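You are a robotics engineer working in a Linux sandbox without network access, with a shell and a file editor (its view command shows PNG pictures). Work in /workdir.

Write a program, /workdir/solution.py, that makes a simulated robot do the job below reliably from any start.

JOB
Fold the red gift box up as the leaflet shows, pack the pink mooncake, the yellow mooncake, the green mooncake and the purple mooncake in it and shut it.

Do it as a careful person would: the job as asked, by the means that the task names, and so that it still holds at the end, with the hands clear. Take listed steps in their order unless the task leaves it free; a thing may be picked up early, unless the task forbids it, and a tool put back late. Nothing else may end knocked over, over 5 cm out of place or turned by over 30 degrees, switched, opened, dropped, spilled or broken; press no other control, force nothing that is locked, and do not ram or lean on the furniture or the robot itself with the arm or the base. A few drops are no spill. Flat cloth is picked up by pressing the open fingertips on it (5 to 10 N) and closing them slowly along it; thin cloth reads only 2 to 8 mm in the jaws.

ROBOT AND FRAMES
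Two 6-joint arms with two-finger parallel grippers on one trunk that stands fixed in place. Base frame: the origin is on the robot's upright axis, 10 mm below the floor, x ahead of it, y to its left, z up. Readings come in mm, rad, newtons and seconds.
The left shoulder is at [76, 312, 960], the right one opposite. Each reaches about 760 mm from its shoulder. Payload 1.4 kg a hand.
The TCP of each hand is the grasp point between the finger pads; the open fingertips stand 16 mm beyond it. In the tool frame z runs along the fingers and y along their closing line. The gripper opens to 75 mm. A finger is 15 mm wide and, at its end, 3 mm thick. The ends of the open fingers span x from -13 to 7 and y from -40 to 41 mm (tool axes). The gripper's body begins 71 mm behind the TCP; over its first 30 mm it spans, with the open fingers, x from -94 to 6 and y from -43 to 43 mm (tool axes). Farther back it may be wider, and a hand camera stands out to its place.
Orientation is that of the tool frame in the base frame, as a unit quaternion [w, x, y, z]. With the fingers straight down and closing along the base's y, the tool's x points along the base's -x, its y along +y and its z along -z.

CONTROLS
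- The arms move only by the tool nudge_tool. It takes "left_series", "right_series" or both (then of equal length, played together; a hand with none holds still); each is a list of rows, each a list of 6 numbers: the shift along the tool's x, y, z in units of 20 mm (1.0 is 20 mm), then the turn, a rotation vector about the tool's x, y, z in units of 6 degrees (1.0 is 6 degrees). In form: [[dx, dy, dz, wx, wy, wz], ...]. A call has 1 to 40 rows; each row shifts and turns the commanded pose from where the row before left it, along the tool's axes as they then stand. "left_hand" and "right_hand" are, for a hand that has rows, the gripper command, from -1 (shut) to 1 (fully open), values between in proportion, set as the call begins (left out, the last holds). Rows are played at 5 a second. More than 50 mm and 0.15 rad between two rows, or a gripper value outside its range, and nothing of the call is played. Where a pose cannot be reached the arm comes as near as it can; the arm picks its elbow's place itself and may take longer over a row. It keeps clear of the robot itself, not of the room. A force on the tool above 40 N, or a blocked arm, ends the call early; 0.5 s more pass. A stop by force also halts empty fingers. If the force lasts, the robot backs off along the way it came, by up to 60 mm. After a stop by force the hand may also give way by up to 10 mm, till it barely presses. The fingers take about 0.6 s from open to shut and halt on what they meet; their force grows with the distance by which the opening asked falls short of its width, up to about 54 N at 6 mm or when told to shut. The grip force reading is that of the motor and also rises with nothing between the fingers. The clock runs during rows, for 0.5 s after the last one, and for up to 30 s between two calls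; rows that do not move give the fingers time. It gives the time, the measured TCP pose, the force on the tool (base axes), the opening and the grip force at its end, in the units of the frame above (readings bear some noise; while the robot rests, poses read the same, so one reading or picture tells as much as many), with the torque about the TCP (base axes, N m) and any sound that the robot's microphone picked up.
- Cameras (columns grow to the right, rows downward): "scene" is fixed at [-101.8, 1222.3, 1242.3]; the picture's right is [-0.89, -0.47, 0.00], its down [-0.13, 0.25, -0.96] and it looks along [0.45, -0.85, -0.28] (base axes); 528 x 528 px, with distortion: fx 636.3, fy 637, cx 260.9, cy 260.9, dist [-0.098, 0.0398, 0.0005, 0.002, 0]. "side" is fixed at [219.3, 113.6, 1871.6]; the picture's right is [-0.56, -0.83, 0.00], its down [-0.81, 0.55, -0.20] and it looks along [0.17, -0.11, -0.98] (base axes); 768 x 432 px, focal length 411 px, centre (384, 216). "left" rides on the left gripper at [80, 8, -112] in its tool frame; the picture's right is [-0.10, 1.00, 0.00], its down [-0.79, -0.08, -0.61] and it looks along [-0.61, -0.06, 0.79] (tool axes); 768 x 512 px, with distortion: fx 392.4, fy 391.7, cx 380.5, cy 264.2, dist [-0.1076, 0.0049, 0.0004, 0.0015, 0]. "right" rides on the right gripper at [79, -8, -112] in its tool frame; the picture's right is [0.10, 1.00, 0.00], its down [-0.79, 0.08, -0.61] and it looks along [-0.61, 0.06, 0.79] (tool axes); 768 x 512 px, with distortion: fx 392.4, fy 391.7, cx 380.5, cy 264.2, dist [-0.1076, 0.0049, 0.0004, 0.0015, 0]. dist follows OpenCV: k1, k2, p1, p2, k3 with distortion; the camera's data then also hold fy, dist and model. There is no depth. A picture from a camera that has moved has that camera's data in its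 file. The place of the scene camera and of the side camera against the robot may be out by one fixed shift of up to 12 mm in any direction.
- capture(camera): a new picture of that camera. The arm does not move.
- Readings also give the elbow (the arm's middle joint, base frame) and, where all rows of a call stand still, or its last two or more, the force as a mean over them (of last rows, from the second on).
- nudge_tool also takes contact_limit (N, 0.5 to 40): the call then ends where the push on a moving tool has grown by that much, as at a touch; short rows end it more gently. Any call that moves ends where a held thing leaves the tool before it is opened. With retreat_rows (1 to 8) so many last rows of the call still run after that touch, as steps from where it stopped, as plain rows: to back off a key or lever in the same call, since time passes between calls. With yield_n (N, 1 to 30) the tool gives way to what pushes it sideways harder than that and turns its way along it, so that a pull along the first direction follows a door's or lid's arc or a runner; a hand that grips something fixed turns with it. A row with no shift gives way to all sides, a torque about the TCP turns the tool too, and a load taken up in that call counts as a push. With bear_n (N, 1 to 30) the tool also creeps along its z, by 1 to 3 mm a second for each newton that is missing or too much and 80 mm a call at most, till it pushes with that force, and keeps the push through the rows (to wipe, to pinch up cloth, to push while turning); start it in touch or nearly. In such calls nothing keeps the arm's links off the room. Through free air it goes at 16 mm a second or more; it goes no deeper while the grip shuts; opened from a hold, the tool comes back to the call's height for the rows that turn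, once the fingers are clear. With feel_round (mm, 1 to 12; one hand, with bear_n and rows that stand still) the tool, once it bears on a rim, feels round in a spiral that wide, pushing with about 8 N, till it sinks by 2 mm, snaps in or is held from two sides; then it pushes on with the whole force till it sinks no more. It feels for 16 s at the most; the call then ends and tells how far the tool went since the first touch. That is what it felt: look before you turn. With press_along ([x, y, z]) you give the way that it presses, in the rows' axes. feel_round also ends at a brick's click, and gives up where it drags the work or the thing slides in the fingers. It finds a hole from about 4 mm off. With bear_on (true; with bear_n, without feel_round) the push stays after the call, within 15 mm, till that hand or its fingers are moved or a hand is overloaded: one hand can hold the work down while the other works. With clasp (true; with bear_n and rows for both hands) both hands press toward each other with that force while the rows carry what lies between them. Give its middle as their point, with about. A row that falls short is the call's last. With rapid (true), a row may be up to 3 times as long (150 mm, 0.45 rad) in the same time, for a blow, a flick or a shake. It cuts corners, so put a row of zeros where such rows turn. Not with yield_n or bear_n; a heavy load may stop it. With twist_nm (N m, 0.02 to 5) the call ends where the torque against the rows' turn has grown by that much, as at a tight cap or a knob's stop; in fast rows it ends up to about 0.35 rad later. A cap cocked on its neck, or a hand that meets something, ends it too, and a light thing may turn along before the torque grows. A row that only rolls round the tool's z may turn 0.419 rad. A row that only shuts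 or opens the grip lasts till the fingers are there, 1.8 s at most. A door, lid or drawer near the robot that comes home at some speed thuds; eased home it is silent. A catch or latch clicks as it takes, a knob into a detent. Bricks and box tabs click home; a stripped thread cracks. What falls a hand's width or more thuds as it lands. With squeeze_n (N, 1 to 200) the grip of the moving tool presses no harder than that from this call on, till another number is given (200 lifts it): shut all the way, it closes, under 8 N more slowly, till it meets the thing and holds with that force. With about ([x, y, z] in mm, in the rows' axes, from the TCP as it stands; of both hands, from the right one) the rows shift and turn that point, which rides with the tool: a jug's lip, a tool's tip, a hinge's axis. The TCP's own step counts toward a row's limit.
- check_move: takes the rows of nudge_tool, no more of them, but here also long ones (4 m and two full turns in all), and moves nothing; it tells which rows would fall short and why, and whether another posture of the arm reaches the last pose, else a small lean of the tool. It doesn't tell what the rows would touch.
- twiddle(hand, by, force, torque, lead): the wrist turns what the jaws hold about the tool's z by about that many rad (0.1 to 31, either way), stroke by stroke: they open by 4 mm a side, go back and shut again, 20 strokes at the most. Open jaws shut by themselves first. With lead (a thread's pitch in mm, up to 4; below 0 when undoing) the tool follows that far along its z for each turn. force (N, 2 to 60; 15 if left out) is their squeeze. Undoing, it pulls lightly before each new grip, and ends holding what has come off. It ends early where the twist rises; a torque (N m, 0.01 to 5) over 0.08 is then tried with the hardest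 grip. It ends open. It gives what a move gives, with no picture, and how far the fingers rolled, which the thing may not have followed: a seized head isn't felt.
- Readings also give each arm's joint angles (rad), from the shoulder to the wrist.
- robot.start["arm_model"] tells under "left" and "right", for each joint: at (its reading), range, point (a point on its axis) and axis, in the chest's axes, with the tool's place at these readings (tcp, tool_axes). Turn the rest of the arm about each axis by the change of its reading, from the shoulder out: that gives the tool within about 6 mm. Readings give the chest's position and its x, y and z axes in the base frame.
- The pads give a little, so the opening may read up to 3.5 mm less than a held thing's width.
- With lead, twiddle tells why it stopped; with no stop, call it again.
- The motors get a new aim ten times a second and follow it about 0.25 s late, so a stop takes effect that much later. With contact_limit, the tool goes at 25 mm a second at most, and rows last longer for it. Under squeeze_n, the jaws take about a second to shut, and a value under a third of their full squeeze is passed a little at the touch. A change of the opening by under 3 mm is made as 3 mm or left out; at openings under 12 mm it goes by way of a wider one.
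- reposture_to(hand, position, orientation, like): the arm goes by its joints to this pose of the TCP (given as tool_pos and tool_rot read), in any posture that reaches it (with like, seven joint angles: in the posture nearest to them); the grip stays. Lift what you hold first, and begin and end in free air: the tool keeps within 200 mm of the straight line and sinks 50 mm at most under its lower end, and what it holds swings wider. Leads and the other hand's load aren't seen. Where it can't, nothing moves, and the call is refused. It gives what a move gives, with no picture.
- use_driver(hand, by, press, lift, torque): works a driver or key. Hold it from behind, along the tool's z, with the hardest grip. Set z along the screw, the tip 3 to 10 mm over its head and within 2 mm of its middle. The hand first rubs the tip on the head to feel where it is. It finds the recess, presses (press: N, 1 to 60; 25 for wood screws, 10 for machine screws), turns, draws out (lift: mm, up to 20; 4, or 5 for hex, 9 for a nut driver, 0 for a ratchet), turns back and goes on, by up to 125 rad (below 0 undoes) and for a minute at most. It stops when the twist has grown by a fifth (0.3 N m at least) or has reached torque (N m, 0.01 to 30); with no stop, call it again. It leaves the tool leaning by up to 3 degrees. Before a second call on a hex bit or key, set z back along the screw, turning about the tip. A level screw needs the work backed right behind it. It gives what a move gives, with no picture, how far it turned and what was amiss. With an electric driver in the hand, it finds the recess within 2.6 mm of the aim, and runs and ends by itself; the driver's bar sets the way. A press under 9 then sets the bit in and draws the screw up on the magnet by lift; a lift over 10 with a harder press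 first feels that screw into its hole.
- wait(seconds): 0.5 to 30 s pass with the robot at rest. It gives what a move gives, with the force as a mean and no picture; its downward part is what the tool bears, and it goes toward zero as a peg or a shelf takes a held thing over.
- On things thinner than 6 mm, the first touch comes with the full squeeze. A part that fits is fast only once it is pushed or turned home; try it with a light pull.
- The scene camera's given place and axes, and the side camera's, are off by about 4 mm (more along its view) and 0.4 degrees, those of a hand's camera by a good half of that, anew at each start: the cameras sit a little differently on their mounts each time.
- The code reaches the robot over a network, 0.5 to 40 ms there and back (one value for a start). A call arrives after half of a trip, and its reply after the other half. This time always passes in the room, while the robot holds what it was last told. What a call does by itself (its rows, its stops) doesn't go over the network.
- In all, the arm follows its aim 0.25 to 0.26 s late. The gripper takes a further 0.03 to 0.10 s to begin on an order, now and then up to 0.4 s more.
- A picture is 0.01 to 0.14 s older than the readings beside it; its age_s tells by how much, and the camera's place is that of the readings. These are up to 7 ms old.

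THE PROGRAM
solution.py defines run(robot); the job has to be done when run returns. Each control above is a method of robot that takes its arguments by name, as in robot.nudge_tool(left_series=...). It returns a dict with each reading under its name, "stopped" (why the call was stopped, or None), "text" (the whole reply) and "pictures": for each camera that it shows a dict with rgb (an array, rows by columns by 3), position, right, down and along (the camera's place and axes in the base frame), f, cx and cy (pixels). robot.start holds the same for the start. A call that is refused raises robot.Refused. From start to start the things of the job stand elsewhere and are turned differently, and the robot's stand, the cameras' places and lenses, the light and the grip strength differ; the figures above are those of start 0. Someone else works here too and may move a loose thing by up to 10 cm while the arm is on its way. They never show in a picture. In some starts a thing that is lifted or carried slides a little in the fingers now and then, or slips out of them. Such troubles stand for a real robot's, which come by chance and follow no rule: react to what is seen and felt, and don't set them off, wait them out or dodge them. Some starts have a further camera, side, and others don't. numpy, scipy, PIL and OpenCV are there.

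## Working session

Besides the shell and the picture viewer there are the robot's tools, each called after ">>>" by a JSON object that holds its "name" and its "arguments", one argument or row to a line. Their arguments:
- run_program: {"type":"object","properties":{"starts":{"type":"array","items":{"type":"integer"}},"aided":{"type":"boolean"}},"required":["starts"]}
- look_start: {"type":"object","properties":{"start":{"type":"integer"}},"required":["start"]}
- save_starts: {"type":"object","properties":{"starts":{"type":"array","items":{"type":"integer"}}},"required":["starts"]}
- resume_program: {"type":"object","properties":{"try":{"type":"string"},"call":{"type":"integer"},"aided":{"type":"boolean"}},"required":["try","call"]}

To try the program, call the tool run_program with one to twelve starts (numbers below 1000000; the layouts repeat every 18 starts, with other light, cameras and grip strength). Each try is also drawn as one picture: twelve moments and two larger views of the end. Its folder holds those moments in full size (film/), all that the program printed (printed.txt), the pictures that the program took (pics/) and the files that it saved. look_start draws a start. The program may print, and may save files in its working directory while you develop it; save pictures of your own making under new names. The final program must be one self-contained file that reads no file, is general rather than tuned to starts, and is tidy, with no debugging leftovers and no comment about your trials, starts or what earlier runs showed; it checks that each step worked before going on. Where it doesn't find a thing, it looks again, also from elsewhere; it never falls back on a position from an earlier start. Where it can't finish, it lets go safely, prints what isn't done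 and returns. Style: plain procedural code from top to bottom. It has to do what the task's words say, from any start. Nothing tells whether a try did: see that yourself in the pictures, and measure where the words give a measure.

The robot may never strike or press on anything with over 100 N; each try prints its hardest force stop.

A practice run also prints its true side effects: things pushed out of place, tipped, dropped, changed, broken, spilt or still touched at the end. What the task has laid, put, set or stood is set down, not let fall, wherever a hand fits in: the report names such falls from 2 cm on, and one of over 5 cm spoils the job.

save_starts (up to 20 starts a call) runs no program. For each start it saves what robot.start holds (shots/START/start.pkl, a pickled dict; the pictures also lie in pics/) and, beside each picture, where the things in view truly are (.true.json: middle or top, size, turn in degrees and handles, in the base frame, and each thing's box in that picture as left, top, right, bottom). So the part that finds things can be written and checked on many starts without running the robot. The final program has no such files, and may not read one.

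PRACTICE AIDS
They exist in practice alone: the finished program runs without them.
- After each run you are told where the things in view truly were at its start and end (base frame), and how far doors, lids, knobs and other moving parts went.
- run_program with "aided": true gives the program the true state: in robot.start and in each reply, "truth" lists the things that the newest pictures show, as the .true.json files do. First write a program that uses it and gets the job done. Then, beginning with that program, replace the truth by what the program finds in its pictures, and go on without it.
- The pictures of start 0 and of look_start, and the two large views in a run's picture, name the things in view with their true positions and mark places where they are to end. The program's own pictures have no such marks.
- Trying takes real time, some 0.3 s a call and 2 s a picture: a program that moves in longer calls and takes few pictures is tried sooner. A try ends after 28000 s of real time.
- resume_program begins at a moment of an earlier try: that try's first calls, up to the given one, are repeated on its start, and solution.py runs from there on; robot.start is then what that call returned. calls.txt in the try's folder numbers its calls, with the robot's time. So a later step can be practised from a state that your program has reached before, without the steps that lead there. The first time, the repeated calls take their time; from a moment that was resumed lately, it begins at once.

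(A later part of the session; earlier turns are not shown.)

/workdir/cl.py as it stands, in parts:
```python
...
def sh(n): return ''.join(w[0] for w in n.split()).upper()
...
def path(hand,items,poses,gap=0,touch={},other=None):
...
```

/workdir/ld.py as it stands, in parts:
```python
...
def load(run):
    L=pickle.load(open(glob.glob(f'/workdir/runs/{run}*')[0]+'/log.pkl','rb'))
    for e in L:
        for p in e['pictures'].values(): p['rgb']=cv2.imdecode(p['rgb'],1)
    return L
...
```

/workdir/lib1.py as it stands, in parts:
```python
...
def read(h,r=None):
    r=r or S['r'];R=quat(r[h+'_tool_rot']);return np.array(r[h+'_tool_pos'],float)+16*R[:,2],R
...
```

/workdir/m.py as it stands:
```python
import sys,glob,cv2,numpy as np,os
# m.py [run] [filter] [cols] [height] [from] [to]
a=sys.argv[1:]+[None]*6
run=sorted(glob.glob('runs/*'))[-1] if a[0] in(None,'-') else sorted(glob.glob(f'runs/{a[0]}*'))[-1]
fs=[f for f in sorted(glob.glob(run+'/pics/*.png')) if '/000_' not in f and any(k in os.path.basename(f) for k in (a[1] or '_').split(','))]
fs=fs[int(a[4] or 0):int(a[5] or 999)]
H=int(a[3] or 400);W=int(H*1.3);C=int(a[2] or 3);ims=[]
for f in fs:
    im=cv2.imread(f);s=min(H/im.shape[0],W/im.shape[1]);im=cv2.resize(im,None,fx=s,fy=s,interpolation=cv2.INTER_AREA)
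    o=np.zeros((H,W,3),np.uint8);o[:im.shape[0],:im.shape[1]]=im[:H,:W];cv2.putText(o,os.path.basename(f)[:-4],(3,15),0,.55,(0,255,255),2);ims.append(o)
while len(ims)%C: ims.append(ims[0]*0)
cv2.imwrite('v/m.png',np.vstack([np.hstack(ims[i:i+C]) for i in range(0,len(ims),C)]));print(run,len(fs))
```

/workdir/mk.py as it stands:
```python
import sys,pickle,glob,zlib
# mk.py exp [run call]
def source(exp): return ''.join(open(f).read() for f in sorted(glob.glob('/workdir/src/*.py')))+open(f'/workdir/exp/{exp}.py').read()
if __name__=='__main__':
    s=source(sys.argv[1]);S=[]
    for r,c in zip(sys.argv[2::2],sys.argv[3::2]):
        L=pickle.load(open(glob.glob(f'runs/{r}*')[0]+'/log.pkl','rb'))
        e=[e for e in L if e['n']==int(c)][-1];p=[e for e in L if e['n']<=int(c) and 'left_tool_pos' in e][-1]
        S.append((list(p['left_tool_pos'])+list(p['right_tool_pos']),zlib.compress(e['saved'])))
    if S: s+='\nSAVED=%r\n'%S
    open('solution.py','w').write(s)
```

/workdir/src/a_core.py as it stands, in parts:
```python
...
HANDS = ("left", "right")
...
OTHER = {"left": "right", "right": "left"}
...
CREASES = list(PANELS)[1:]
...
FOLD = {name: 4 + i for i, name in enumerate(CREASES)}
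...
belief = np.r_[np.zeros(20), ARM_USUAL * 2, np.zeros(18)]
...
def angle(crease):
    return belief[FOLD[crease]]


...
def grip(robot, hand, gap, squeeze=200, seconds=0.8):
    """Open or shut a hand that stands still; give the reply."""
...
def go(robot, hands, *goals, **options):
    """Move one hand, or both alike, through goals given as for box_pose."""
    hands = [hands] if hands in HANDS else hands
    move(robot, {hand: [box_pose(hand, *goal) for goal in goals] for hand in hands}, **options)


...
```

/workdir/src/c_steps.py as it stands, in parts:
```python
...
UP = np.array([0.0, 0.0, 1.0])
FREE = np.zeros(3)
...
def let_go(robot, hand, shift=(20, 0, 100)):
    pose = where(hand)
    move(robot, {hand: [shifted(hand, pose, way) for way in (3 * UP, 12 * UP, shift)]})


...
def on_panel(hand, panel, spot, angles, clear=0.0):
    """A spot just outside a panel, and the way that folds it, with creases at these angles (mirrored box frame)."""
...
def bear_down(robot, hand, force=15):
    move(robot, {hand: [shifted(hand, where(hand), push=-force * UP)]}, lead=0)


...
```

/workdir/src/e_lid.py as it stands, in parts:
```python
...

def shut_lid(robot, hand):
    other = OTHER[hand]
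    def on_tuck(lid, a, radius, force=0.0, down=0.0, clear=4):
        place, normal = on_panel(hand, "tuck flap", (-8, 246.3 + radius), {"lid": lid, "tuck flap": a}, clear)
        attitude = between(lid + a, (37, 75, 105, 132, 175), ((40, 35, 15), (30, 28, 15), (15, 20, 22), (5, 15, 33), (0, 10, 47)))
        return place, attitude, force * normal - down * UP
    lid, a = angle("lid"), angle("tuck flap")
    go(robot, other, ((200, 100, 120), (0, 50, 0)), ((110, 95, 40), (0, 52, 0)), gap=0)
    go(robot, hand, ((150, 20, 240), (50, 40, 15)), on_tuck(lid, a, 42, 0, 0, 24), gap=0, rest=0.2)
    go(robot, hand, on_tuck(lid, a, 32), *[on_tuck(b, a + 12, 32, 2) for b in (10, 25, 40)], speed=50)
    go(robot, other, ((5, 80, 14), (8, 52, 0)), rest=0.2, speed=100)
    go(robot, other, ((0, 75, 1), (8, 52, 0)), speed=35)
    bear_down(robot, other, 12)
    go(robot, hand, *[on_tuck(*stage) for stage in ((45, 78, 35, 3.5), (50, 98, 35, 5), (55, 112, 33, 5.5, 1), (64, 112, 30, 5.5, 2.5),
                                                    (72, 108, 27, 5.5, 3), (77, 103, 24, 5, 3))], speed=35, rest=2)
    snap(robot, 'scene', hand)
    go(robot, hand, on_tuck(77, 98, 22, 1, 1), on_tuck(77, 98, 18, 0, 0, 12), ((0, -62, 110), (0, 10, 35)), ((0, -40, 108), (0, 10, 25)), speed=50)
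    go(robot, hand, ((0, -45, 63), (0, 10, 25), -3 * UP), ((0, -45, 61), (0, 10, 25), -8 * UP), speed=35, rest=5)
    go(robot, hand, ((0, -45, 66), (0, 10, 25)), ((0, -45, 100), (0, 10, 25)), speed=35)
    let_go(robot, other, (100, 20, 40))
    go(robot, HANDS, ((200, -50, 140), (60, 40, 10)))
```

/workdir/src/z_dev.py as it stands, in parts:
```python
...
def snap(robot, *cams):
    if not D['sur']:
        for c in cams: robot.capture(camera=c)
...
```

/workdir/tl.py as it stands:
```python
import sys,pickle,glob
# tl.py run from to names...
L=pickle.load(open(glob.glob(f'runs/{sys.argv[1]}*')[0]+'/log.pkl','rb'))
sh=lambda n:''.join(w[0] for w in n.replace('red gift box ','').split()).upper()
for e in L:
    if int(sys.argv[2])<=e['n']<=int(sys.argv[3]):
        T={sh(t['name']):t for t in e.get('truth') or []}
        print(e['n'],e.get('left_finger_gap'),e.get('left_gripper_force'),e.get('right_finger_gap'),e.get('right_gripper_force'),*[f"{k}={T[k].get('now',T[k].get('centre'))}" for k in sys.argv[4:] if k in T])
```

```bash
cd /workdir && cat > t.py <<'E'
from fl import *
W=dict(B,RLW=98,LLW=98)
for n in CREASES: belief[FOLD[n]]=W.get(sh(n),0)
for lean in (20,35,50):
  for rake in (5,15):
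    print(lean,rake)
    it=[]
    for L,T,r,c in ((0,49,42,24),(0,49,35,1),(25,55,35,1),(50,80,35,1),(56,115,35,1),(68,115,35,1),(75,105,27,1)):
        p=on_panel('right','tuck flap',(0,246.3+r),{'lid':L,'tuck flap':T},c)[0]
        it.append(((p,(90,lean,rake),FREE,-25),dict(W,L=L,TF=T)))
    path('right',it,[(400,0,-90),(430,0,-90)],50,touch={'TF':30,'L':10},other=(((0,75,1),(8,52,0)),0))
E
python3 t.py
```

```text
20 5
[  0.  52. 229.] [90 20  5] 51 fing~TF m-0.33
[  0.  42. 208.] [90 20  5] 35 fing~TF m-0.15
[  0. -19. 181.] [90 20  5] 27 fing~L m0.43
[  0. -56. 120.] [90 20  5] 19 fing~L m0.77
[  0. -43.  97.] [90 20  5] 17 fing~L m0.82
[  0. -49.  73.] [90 20  5] 12 fing~L m0.91
[  0. -55.  67.] [90 20  5] 12 fing~L m0.94
20 15
[  0.  52. 229.] [90 20 15] 50 fing~TF m0.00
[  0.  42. 208.] [90 20 15] 34 fing~TF m0.19
[  0. -19. 181.] [90 20 15] 32 fing~L m0.70
[  0. -56. 120.] [90 20 15] 21 fing~L m0.98
[  0. -43.  97.] [90 20 15] 21 fing~L m1.04
[  0. -49.  73.] [90 20 15] 16 fing~L m1.13
[  0. -55.  67.] [90 20 15] 14 fing~FW m1.15
35 5
[  0.  52. 229.] [90 35  5] 49 body~TF m0.03
[  0.  42. 208.] [90 35  5] 33 body~TF m0.21
[  0. -19. 181.] [90 35  5] 26 fing~L m0.76
[  0. -56. 120.] [90 35  5] 18 fing~L m1.06
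[  0. -43.  97.] [90 35  5] 17 fing~L m1.10
[  0. -49.  73.] [90 35  5] 11 fing~L m1.10
[  0. -55.  67.] [90 35  5] 12 fing~L m1.07
35 15
[  0.  52. 229.] [90 35 15] 46 body~TF m0.39
[  0.  42. 208.] [90 35 15] 32 body~TF m0.58
[  0. -19. 181.] [90 35 15] 29 fing~L m1.00
[  0. -56. 120.] [90 35 15] 17 fing~L m1.00
[  0. -43.  97.] [90 35 15] 18 fing~L m1.00
[  0. -49.  73.] [90 35 15] 15 fing~L m0.94
[  0. -55.  67.] [90 35 15] 11 fing~FW m0.91
50 5
[  0.  52. 229.] [90 50  5] 38 body~TF m0.41
[  0.  42. 208.] [90 50  5] 24 body~TF m0.60
[  0. -19. 181.] [90 50  5] 26 fing~L m0.84
[  0. -56. 120.] [90 50  5] 16 fing~L m0.87
[  0. -43.  97.] [90 50  5] 9 body~TF m0.86
[  0. -49.  73.] [90 50  5] 8 body~TF m0.86
[  0. -55.  67.] [90 50  5] 11 fing~FW m0.87
50 15
[  0.  52. 229.] [90 50 15] 39 body~TF m0.79
[  0.  42. 208.] [90 50 15] 24 body~TF m0.95
[  0. -19. 181.] [90 50 15] 26 fing~L m1.00
[  0. -56. 120.] [90 50 15] 17 fing~L m0.78
[  0. -43.  97.] [90 50 15] 11 body~L m0.79
[  0. -49.  73.] [90 50 15] 9 body~L m0.74
[  0. -55.  67.] [90 50 15] 11 fing~FW m0.71
```

```bash
cd /workdir && python3 - <<'E'
s=open('src/e_lid.py').read()
s=s[:s.index('def shut_lid')]+'''def shut_lid(robot, hand):
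    other, attitude = OTHER[hand], (90, 35, 12)
    def on_tuck(lid, a, radius, force=0.0, down=0.0, clear=1):
        place, normal = on_panel(hand, "tuck flap", (0, 246.3 + radius), {"lid": lid, "tuck flap": a}, clear)
        return place, attitude, force * normal - down * UP, -26
    lid, a = angle("lid"), angle("tuck flap")
    go(robot, other, ((200, 100, 120), (0, 50, 0)), ((110, 95, 40), (0, 52, 0)), gap=0)
    go(robot, hand, ((150, 20, 240), (70, 45, 15)), on_tuck(lid, a, 42, 0, 0, 24), gap=52, rest=0.2)
    go(robot, hand, on_tuck(lid, a, 32), *[on_tuck(b, a + 6, 32, 2) for b in (10, 25, 40)], speed=50)
    go(robot, other, ((5, 80, 14), (8, 52, 0)), rest=0.2, speed=100)
    go(robot, other, ((0, 74, 1), (8, 52, 0)), speed=35)
    bear_down(robot, other, 12)
    go(robot, hand, *[on_tuck(*stage) for stage in ((47, 78, 34, 3.5), (52, 98, 34, 5), (55, 115, 34, 5.5, 1), (62, 116, 34, 5.5, 1.5),
                                                    (69, 114, 34, 5.5, 2), (73, 108, 33, 5, 2))], speed=35)
    snap(robot, 'scene', hand)
    grip(robot, hand, 75)
    go(robot, hand, ((0, -20, 82), (90, 35, 0), -2 * UP, 37.5), ((0, -35, 70), (90, 35, -8), -3 * UP, 37.5), speed=35)
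    go(robot, hand, ((0, -35, 61), (90, 35, -8), -8 * UP, 37.5), speed=35, rest=5)
    go(robot, hand, ((0, -35, 66), (90, 35, -8), FREE, 37.5), ((0, -35, 110), (90, 35, 0), FREE, 37.5), speed=35)
    let_go(robot, other, (100, 20, 40))
    go(robot, HANDS, ((220, 0, 150), (80, 50, 0)))
'''
open('src/e_lid.py','w').write(s)
E
python3 mk.py h2 071 409
```

```text
(no output)
```

>>> {"name": "resume_program", "arguments": {
  "try": "071_start2",
  "call": 409,
  "aided": true
}}

```text
start 2: the program ran to its end; ended at 823 s after 30 calls; force stops 0; side effects: none; picture: runs/073_start2/film.png
truly, at the start (base frame, mm): red gift box middle [308.0, 19.0, 747.0], turned -83.0 degrees; pink mooncake middle [507.0, -232.0, 758.0], turned -104.0 degrees; red gift box inside top [312.0, 19.0, 749.0], turned -83.0 degrees; yellow mooncake middle [612.0, -121.0, 758.0], turned -147.0 degrees; green mooncake middle [393.0, 332.0, 758.0], turned -173.0 degrees; purple mooncake middle [520.0, 343.0, 758.0], turned 131.0 degrees; red gift box right wall top middle [326.0, -130.0, 747.0], turned to 0.0 degrees (shut 90.0, open 0.0); red gift box right outer wall middle [322.0, -98.0, 747.0], turned to 0.0 degrees (shut 90.0, open 0.0); red gift box right inner wall middle [330.0, -161.0, 747.0], turned to 0.0 degrees (shut 90.0, open 0.0); red gift box left inner wall middle [285.0, 199.0, 747.0], turned to 0.0 degrees (shut 90.0, open 0.0); red gift box left wall top middle [289.0, 168.0, 747.0], turned to 0.0 degrees (shut 90.0, open 0.0); red gift box right front ear middle [231.0, -105.0, 747.0], turned to -0.0 degrees (shut 90.0, open 0.0); red gift box left back ear middle [385.0, 143.0, 747.0], turned to 0.0 degrees (shut 90.0, open 0.0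); red gift box left outer wall middle [293.0, 136.0, 747.0], turned to 0.0 degrees (shut 90.0, open 0.0); red gift box right back ear middle [413.0, -82.0, 747.0], turned to 0.0 degrees (shut 90.0, open 0.0); red gift box front wall middle [216.0, 7.0, 747.0], turned to 0.0 degrees (shut 90.0, open 0.0)
truly, at the end (base frame, mm): red gift box middle [394.0, -10.0, 747.0], turned -91.0 degrees; pink mooncake middle [425.0, -42.0, 761.0], turned -88.0 degrees; red gift box inside top [398.0, -10.0, 749.0], turned -91.0 degrees; yellow mooncake middle [368.0, -39.0, 761.0], turned 179.0 degrees; green mooncake middle [425.0, 18.0, 761.0], turned 179.0 degrees; purple mooncake middle [365.0, 20.0, 761.0], turned 89.0 degrees; red gift box left lid wing middle [394.0, 65.0, 826.0], turned to 96.9 degrees (shut 90.0, open 0.0); red gift box right lid wing middle [391.0, -84.0, 826.0], turned to 96.9 degrees (shut 90.0, open 0.0); red gift box left wall top middle [395.0, 76.0, 806.0], turned to 80.8 degrees (shut 90.0, open 0.0); red gift box right wall top middle [392.0, -95.0, 806.0], turned to 81.5 degrees (shut 90.0, open 0.0); red gift box left outer wall middle [395.0, 79.0, 777.0], turned to 89.6 degrees (shut 90.0, open 0.0); red gift box right outer wall middle [392.0, -98.0, 777.0], turned to 89.6 degrees (shut 90.0, open 0.0); red gift box right back ear middle [427.0, -95.0, 775.0], turned to 89.6 degrees (shut 90.0, open 0.0); red gift box left inner wall middle [395.0, 72.0, 778.0], turned to 98.4 degrees (shut 90.0, open 0.0); red gift box right inner wall middle [393.0, -91.0, 778.0], turned to 97.7 degrees (shut 90.0, open 0.0); red gift box right front ear middle [357.0, -94.0, 775.0], turned to 89.6 degrees (shut 90.0, open 0.0)
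truly, parts that move: red gift box right wall top turns from 90 (shut) to 0 (open) degrees: 0 at the start, 0 to 81.5 on the way, 81.5 at the end; red gift box right outer wall turns from 90 (shut) to 0 (open) degrees: 0 at the start, 0 to 89.6 on the way, 89.6 at the end; red gift box right inner wall turns from 90 (shut) to 0 (open) degrees: 0 at the start, 0 to 97.7 on the way, 97.7 at the end; red gift box left inner wall turns from 90 (shut) to 0 (open) degrees: 0 at the start, 0 to 98.4 on the way, 98.4 at the end; red gift box left wall top turns from 90 (shut) to 0 (open) degrees: 0 at the start, 0 to 80.8 on the way, 80.8 at the end; red gift box right front ear turns from 90 (shut) to 0 (open) degrees: -0 at the start, -0 to 89.6 on the way, 89.6 at the end; red gift box left back ear turns from 90 (shut) to 0 (open) degrees: 0 at the start, 0 to 89.6 on the way, 89.6 at the end; red gift box left outer wall turns from 90 (shut) to 0 (open) degrees: 0 at the start, 0 to 89.6 on the way, 89.6 at the end
```

```bash
cd /workdir && ./o - | sed -E 's/[GPY]M=[^ ]* //g'; python3 m.py - _ 2 420
```

```text
== runs/073_start2
410 move l(200 100 120)e(3 1 -3)F(-1 -3 0) BL=767,77,879/-86 BW=90 FW=90 L=-2 LBE=90 LFE=90 LIW=98 LLW=98 LOW=90 LWT=81 RBE=90 RFE=90 RGB=417,-10,
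411 move l(110 95 40)e(2 -3 2)F(0 0 1)   
412 move r(150 20 240)e(-3 -5 1)F(0 -1 -2)g52.0/0   
413 move r(3 78 234)e(-2 -3 -1)F(2 -4 -1)g52.0/0   
414 move r(3 69 210)e(2 -2 -1)F(-1 3 1)g52.0/0   
415 move r(3 39 200)e(1 -8 -7)F(-2 3 3)g52.0/0 L=14 TF=56  
416 move r(3 5 183)e(2 -2 -5)F(-1 5 2)g52.0/0 L=25  
417 move r(3 -23 157)e(2 -1 -4)F(-2 2 2)g52.0/0 L=39 TF=58  
418 shut_li l(5 80 14)e(-1 -3 2)F(1 -2 2)   
419 shut_li l(0 74 1)e(1 1 2)F(0 0 1)   
420 bear_do l(1 75 3)e(6 2 -12)F(0 2 10)   
421 move r(3 -30 130)e(3 -3 -4)F(0 -1 3)g52.0/1 L=49 TF=75  
422 move r(3 -26 111)e(2 1 1)F(0 -4 5)g52.2/1 L=52 RGB=420,-10,747/-91 TF=94  
423 move r(3 -19 102)e(3 1 0)F(1 -7 3)g52.2/2 L=56 TF=114  
424 move r(3 -22 88)e(3 5 3)F(1 -4 4)g52.2/2 L=60 TF=120  
425 move r(3 -26 74)e(2 9 6)F(2 -4 5)g52.0/3 L=64 TF=127  
426 move r(3 -30 67)e(2 12 10)F(5 -7 10)g52.2/4   
429 grip r (75,) (4 -14 72) g75.0/0 TF=113 
430 move r(0 -58 82)e(-3 15 3)F(1 -1 2) RGB=411,-8,747/-91 TF=80  
431 move r(3 -72 74)e(-1 8 -2)F(1 -2 3) L=80 RGB=395,-9,747/-92 TF=69  
432 shut_li r(3 -72 65)e(1 4 -1)F(1 0 10) L=86 TF=54  
433 move r(3 -72 70)e(-1 4 1)F(0 0 0) L=81  
434 move r(0 -73 110)e(-2 -1 -1)F(-1 2 0) L=56 TF=56  
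435 let_go l(107 96 31)e(1 5 -3)F(0 -3 1)   
436 shut_li l(220 0 150)e(-1 1 -1)F(0 3 0) r(220 0 150)e(1 0 -2)F(0 -2 0)   
END t=0 BL=767,77,879/-86 BW=91 FW=91 L=55 LBE=90 LFE=90 LIW=98 LLW=97 LOW=90 LWT=81 RBE=90 RFE=90 RGB=394,-10,747/-91 RIW=98 RLW=97 ROW=90 RWT=82
runs/073_start2 4
```

View /workdir/v/m.png

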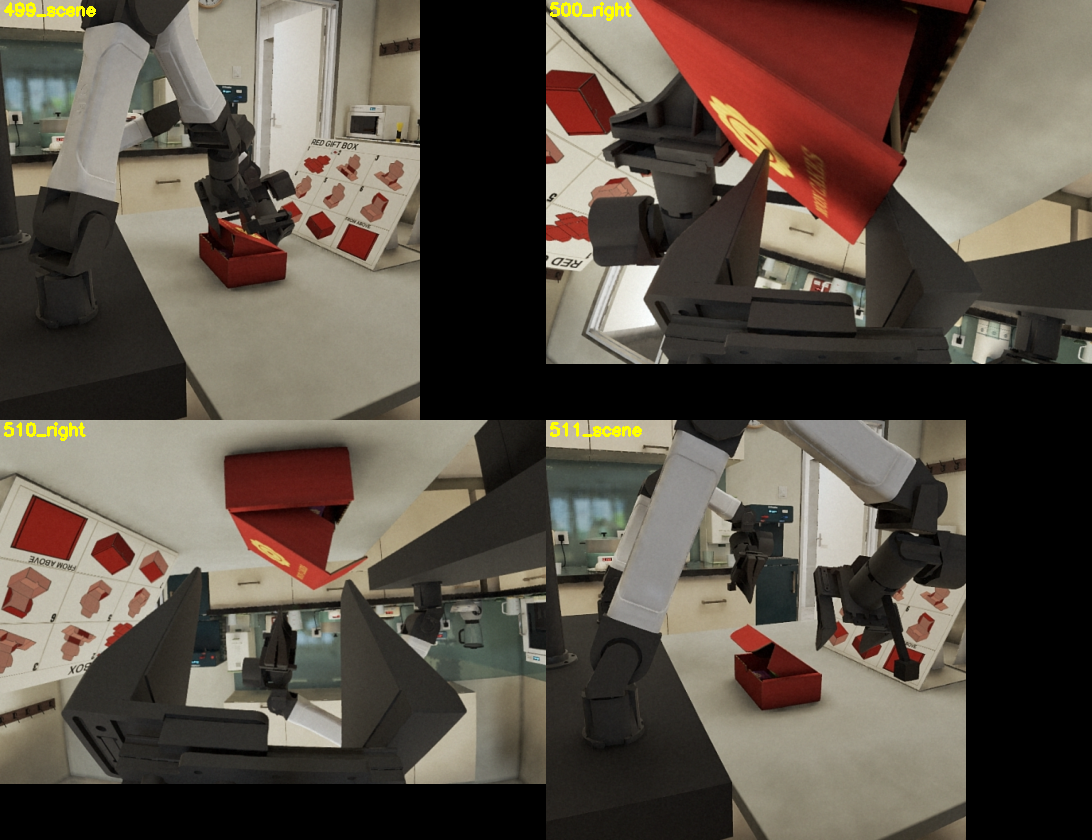

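```bash
cd /workdir && python3 - <<'E'
s=open('src/e_lid.py').read()
s=s[:s.index('def shut_lid')]+'''def shut_lid(robot, hand):
    other = OTHER[hand]
    def on_tuck(lid, a, radius, force=0.0, down=0.0, clear=1):
        place, normal = on_panel(hand, "tuck flap", (0, 246.3 + radius), {"lid": lid, "tuck flap": a}, clear)
        return place, (90, 35, np.interp(lid, (50, 75), (12, 26))), force * normal - down * UP, -29
    def on_lid(lid, v, rake, force=0.0, clear=1):
        place, normal = on_panel(hand, "lid", (0, v), {"lid": lid}, clear)
        return place, (90, 35, rake), force * normal, 37.5
    lid, a = angle("lid"), angle("tuck flap")
    go(robot, other, ((200, 100, 120), (0, 50, 0)), ((110, 95, 40), (0, 52, 0)), gap=0)
    go(robot, hand, ((150, 20, 240), (70, 45, 15)), on_tuck(lid, a, 42, 0, 0, 24), gap=58, rest=0.2)
    go(robot, hand, on_tuck(lid, a, 32), *[on_tuck(b, a + 6, 32, 2) for b in (10, 25, 40)], speed=50)
    go(robot, other, ((5, 80, 14), (8, 52, 0)), rest=0.2, speed=100)
    go(robot, other, ((0, 74, 1), (8, 52, 0)), speed=35)
    bear_down(robot, other, 12)
    go(robot, hand, *[on_tuck(*stage) for stage in ((47, 78, 34, 3.5), (52, 98, 34, 5), (56, 111, 33, 5, 1), (63, 111, 32, 4.5, 1.5),
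                                                    (70, 108, 31, 4, 2), (77, 102, 29, 3, 2.5))], speed=35)
    snap(robot, 'scene', hand)
    go(robot, hand, (*on_lid(77, 182, 10, 3)[:3], 29), speed=35)
    go(robot, hand, on_lid(80, 182, 0, 4), on_lid(90, 182, -10, 8), gap=75, speed=35, rest=3)
    go(robot, hand, on_lid(86, 182, -10), on_lid(80, 182, 0, 0, 50), speed=35)
    let_go(robot, other, (100, 20, 40))
    go(robot, hand, ((0, -45, 110), (90, 30, 10)), gap=0)
    go(robot, hand, ((0, -48, 63), (90, 30, 10), -3 * UP), ((0, -48, 60), (90, 30, 10), -12 * UP), speed=35, rest=6)
    go(robot, hand, ((0, -48, 66), (90, 30, 10)), ((0, -48, 100), (90, 30, 10)), speed=35)
    go(robot, HANDS, ((220, 0, 150), (80, 50, 0)))
'''
open('src/e_lid.py','w').write(s)
E
python3 mk.py h2 071 409
```

```text
(no output)
```

>>> {"name": "resume_program", "arguments": {
  "try": "071_start2",
  "call": 409,
  "aided": true
}}

```text
start 2: the program ran to its end; ended at 831 s after 34 calls; force stops 0; side effects: none; picture: runs/074_start2/film.png
truly, at the start (base frame, mm): red gift box middle [308.0, 19.0, 747.0], turned -83.0 degrees; pink mooncake middle [507.0, -232.0, 758.0], turned -104.0 degrees; red gift box inside top [312.0, 19.0, 749.0], turned -83.0 degrees; yellow mooncake middle [612.0, -121.0, 758.0], turned -147.0 degrees; green mooncake middle [393.0, 332.0, 758.0], turned -173.0 degrees; purple mooncake middle [520.0, 343.0, 758.0], turned 131.0 degrees; red gift box right wall top middle [326.0, -130.0, 747.0], turned to 0.0 degrees (shut 90.0, open 0.0); red gift box right outer wall middle [322.0, -98.0, 747.0], turned to 0.0 degrees (shut 90.0, open 0.0); red gift box right inner wall middle [330.0, -161.0, 747.0], turned to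 0.0 degrees (shut 90.0, open 0.0); red gift box left inner wall middle [285.0, 199.0, 747.0], turned to 0.0 degrees (shut 90.0, open 0.0); red gift box left wall top middle [289.0, 168.0, 747.0], turned to 0.0 degrees (shut 90.0, open 0.0); red gift box right front ear middle [231.0, -105.0, 747.0], turned to -0.0 degrees (shut 90.0, open 0.0); red gift box left back ear middle [385.0, 143.0, 747.0], turned to 0.0 degrees (shut 90.0, open 0.0); red gift box left outer wall middle [293.0, 136.0, 747.0], turned to 0.0 degrees (shut 90.0, open 0.0); red gift box right back ear middle [413.0, -82.0, 747.0], turned to 0.0 degrees (shut 90.0, open 0.0); red gift box front wall middle [216.0, 7.0, 747.0], turned to 0.0 degrees (shut 90.0, open 0.0)
truly, at the end (base frame, mm): red gift box middle [420.0, -9.0, 747.0], turned -90.0 degrees; pink mooncake middle [451.0, -40.0, 761.0], turned -87.0 degrees; red gift box inside top [424.0, -9.0, 749.0], turned -90.0 degrees; yellow mooncake middle [394.0, -39.0, 761.0], turned 180.0 degrees; green mooncake middle [449.0, 18.0, 761.0], turned 179.0 degrees; purple mooncake middle [390.0, 20.0, 761.0], turned 90.0 degrees; red gift box left wall top middle [420.0, 76.0, 806.0], turned to 80.8 degrees (shut 90.0, open 0.0); red gift box right wall top middle [420.0, -95.0, 806.0], turned to 81.5 degrees (shut 90.0, open 0.0); red gift box left outer wall middle [420.0, 79.0, 777.0], turned to 89.6 degrees (shut 90.0, open 0.0); red gift box right outer wall middle [420.0, -98.0, 777.0], turned to 89.6 degrees (shut 90.0, open 0.0); red gift box left inner wall middle [420.0, 72.0, 778.0], turned to 98.4 degrees (shut 90.0, open 0.0); red gift box right inner wall middle [420.0, -91.0, 778.0], turned to 97.7 degrees (shut 90.0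, open 0.0); red gift box right front ear middle [384.0, -94.0, 775.0], turned to 89.6 degrees (shut 90.0, open 0.0); red gift box left lid wing middle [420.0, 65.0, 782.0], turned to 97.4 degrees (shut 90.0, open 0.0); red gift box right lid wing middle [420.0, -84.0, 782.0], turned to 97.7 degrees (shut 90.0, open 0.0); red gift box right back ear middle [455.0, -95.0, 775.0], turned to 89.6 degrees (shut 90.0, open 0.0)
truly, parts that move: red gift box right wall top turns from 90 (shut) to 0 (open) degrees: 0 at the start, 0 to 81.5 on the way, 81.5 at the end; red gift box right outer wall turns from 90 (shut) to 0 (open) degrees: 0 at the start, 0 to 89.6 on the way, 89.6 at the end; red gift box right inner wall turns from 90 (shut) to 0 (open) degrees: 0 at the start, 0 to 97.7 on the way, 97.7 at the end; red gift box left inner wall turns from 90 (shut) to 0 (open) degrees: 0 at the start, 0 to 98.4 on the way, 98.4 at the end; red gift box left wall top turns from 90 (shut) to 0 (open) degrees: 0 at the start, 0 to 80.8 on the way, 80.8 at the end; red gift box right front ear turns from 90 (shut) to 0 (open) degrees: -0 at the start, -0 to 89.6 on the way, 89.6 at the end; red gift box left back ear turns from 90 (shut) to 0 (open) degrees: 0 at the start, 0 to 89.6 on the way, 89.6 at the end; red gift box left outer wall turns from 90 (shut) to 0 (open) degrees: 0 at the start, 0 to 89.6 on the way, 89.6 at the end
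```

```bash
cd /workdir && ./o - | sed -E 's/[GPY]M=[^ ]* //g' | tail -n +12; python3 m.py - _ 2 360
```

```text
420 bear_do l(1 74 4)e(6 2 -12)F(0 1 10)   
421 move r(4 -27 130)e(3 -3 -5)F(0 -1 3)g58.0/1 L=50 TF=74  
422 move r(4 -24 112)e(5 -1 -2)F(1 -3 4)g58.2/1 L=54 RGB=420,-10,747/-91 TF=90  
423 move r(5 -19 103)e(5 0 -1)F(1 -3 4)g58.2/1 L=56 TF=106  
424 move r(6 -24 92)e(5 -1 -2)F(-1 -1 1)g58.2/2 L=63  
425 move r(7 -28 80)e(5 -1 -1)F(1 -1 2)g58.2/1 L=69 TF=103  
426 move r(7 -32 69)e(4 0 -2)F(0 -2 4)g58.2/1 L=73  
429 shut_li r(-3 -23 70)e(9 -8 -6)F(3 -4 3)g58.2/2 L=82 TF=97  
430 move r(0 -32 71)e(8 -3 -7)F(2 -2 3) L=85 TF=94  
431 move r(4 -33 66)e(9 -2 -5)F(2 -3 8) L=91 TF=89  
432 move r(4 -32 70)e(6 -3 -7)F(1 0 -2)   
433 move r(0 -24 119)e(-1 -1 -2)F(-2 2 0)   
434 let_go l(107 95 31)e(3 2 -4)F(0 -3 0)   
435 shut_li r(0 -45 110)e(-1 -2 -2)F(-2 4 -1)   
436 move r(0 -48 63)e(10 -10 -8)F(2 0 7)   
437 move r(0 -48 60)e(10 -12 -7)F(3 0 17)   
438 move r(0 -48 66)e(7 -7 -7)F(0 0 -2)   
439 move r(0 -48 100)e(2 -2 -2)F(0 0 -1)   
440 shut_li l(220 0 150)e(-1 1 0)F(1 2 1) r(220 0 150)e(2 3 -3)F(-1 -2 0)   
END t=0 BL=767,77,879/-86 BW=91 FW=89 L=92 LBE=90 LFE=90 LIW=98 LLW=97 LOW=90 LWT=81 RBE=90 RFE=90 RGB=420,-9,747/-90 RIW=98 RLW=98 ROW=90 RWT=82 
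runs/074_start2 4
```

View /workdir/v/m.png

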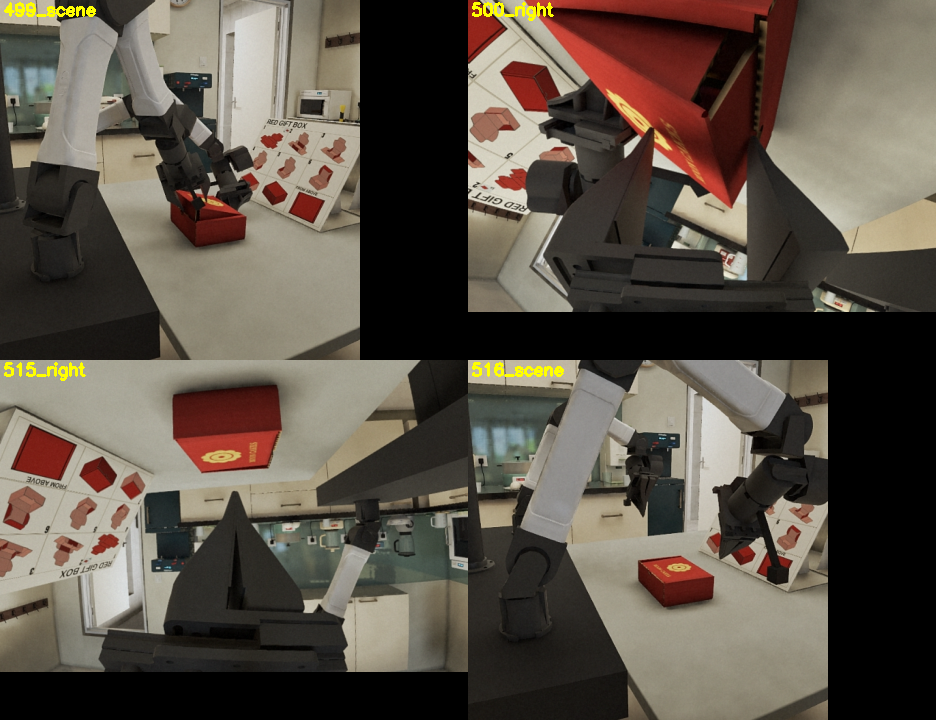

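```bash
cd /workdir && python3 tl.py 074 429 445 L TF RLW LLW FW BW RGB
cp -r src /tmp/src_074; python3 - <<'E'
import pickle
T=pickle.load(open('/workdir/truth18.pkl','rb'))
print(type(T))
for k in range(18):
    t=T[k]
    if isinstance(t,list): t={x['name']:x for x in t}
    print(k,*['%s(%d,%d)%d'%(n.split()[0][:3],*x['centre'][:2],x['yaw']) for n,x in t.items() if 'yaw' in x and 'centre' in x and (n=='red gift box' or 'box ' not in n or 'leaf' in n)], t['red gift box']['centre'][2])
E
```

```text
429 0.0 37.0 58.2 1.7 L=81.5 TF=97.1 RLW=97.7 LLW=97.4 FW=90.0 BW=91.2 RGB=[420.0, -10.0, 747.0]
430 0.0 37.1 75.0 0.1 L=85.2 TF=94.1 RLW=97.7 LLW=97.4 FW=89.5 BW=91.2 RGB=[420.0, -10.0, 747.0]
431 0.0 37.2 74.8 0.1 L=90.9 TF=88.7 RLW=97.7 LLW=97.4 FW=89.2 BW=91.2 RGB=[420.0, -10.0, 747.0]
432 0.0 37.3 75.0 0.0 L=90.9 TF=88.7 RLW=97.7 LLW=97.4 FW=89.2 BW=91.2 RGB=[420.0, -10.0, 747.0]
433 0.0 37.1 75.0 0.0 L=90.9 TF=88.7 LLW=97.4 FW=89.2 BW=91.2 RGB=[420.0, -10.0, 747.0]
434 0.0 37.3 75.0 0.0 L=90.9 TF=88.7 RLW=97.7 LLW=97.4 FW=89.2 BW=91.2 RGB=[420.0, -9.0, 747.0]
435 0.0 36.6 0.0 40.3 L=90.9 TF=88.7 RLW=97.7 LLW=97.4 FW=89.2 BW=91.2 RGB=[420.0, -9.0, 747.0]
436 0.0 37.1 0.0 40.0 L=91.2 TF=88.4 RLW=97.7 FW=89.2 RGB=[420.0, -9.0, 747.0]
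437 0.0 37.6 0.0 40.5 L=91.5 TF=88.0 RLW=97.7 FW=89.3 RGB=[420.0, -9.0, 747.0]
438 0.0 37.3 0.0 40.1 L=91.5 TF=88.0 RLW=97.7 FW=89.3 RGB=[420.0, -9.0, 747.0]
439 0.0 37.2 0.0 39.9 L=91.5 TF=88.0 RLW=97.7 LLW=97.4 FW=89.3 RGB=[420.0, -9.0, 747.0]
440 0.0 37.6 0.0 40.2 RLW=97.7 LLW=97.4 RGB=[420.0, -9.0, 747.0]
441 0.0 37.2 0.0 39.8 RLW=97.7 LLW=97.4 RGB=[420.0, -9.0, 747.0]
442 None None None None RLW=97.7 LLW=97.4 RGB=[420.0, -9.0, 747.0]
443 None None None None RLW=97.7 LLW=97.4 RGB=[420.0, -9.0, 747.0]
<class 'dict'>
0 red(467,12)-39 pin(532,-319)-118 yel(694,-177)18 gre(547,448)84 pur(439,315)92 751.0
1 red(333,-282)-99 pin(238,-540)10 yel(509,-553)121 gre(643,-143)172 pur(448,-28)-154 734.0
2 red(308,19)-83 pin(507,-232)-104 yel(612,-121)-147 gre(393,332)-173 pur(520,343)131 747.0
3 red(452,-99)-93 pin(568,-367)124 yel(717,-295)-98 gre(622,297)-172 pur(649,83)179 745.0
4 red(421,64)-78 pin(597,-219)-142 yel(491,-309)-46 gre(519,353)104 pur(690,253)15 734.0
5 red(434,-126)14 pin(453,-355)-56 yel(325,-306)-94 gre(618,198)-134 pur(615,21)-7 738.0
6 red(415,-82)-81 pin(655,-297)113 yel(468,-390)42 gre(372,247)126 pur(613,218)-167 733.0
7 red(440,-61)112 pin(480,-344)-97 yel(382,-325)-172 gre(446,249)101 pur(399,321)-62 751.0
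8 red(445,-82)-70 pin(639,-233)-145 yel(546,-392)51 gre(669,116)-87 pur(622,226)-11 750.0
9 red(432,-23)-123 pin(413,-262)157 yel(531,-316)-65 gre(608,242)5 pur(535,265)-173 737.0
10 red(369,-25)-121 pin(447,-441)140 yel(213,-436)-173 gre(454,228)-88 pur(603,117)-36 749.0
11 red(423,29)49 pin(402,-219)-53 yel(518,-167)-28 gre(263,449)153 pur(392,369)-93 745.0
12 red(325,-49)-95 pin(542,-263)-159 yel(437,-266)-117 gre(521,348)-92 pur(374,293)-5 751.0
13 red(436,-150)-105 pin(391,-436)-80 yel(538,-384)-133 gre(672,8)6 pur(402,122)22 733.0
14 red(362,-106)-130 pin(478,-470)40 yel(574,-379)-66 gre(573,190)16 pur(694,225)127 737.0
15 red(399,-73)-108 pin(511,-329)-73 yel(417,-377)32 gre(412,222)-31 pur(582,131)-31 732.0
16 red(463,6)-93 pin(563,-191)88 yel(578,-303)-139 gre(577,230)-24 pur(441,344)151 748.0
17 red(437,-249)15 pin(225,-467)-168 yel(454,-611)-156 gre(553,-28)101 pur(574,69)143 749.0
```

```bash
cd /workdir && python3 - <<'E'
import cv2,numpy as np,os
ims=[]
for k in range(18):
    f=f'shots/{k}/pics/000_side.png'
    im=cv2.imread(f) if os.path.exists(f) else np.zeros((432,768,3),np.uint8)
    im=cv2.resize(im,(426,240),interpolation=cv2.INTER_AREA);cv2.putText(im,str(k),(3,20),0,.7,(0,255,255),2);ims.append(im)
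cv2.imwrite('v/a.png',np.vstack([np.hstack(ims[i:i+3]) for i in range(0,18,3)]))
ims=[]
for k in range(18):
    im=cv2.imread(f'shots/{k}/pics/000_scene.png')
    im=cv2.resize(im,(264,264),interpolation=cv2.INTER_AREA);cv2.putText(im,str(k),(3,20),0,.7,(0,255,255),2);ims.append(im)
cv2.imwrite('v/b.png',np.vstack([np.hstack(ims[i:i+6]) for i in range(0,18,6)]))
E
```

```text
(no output)
```

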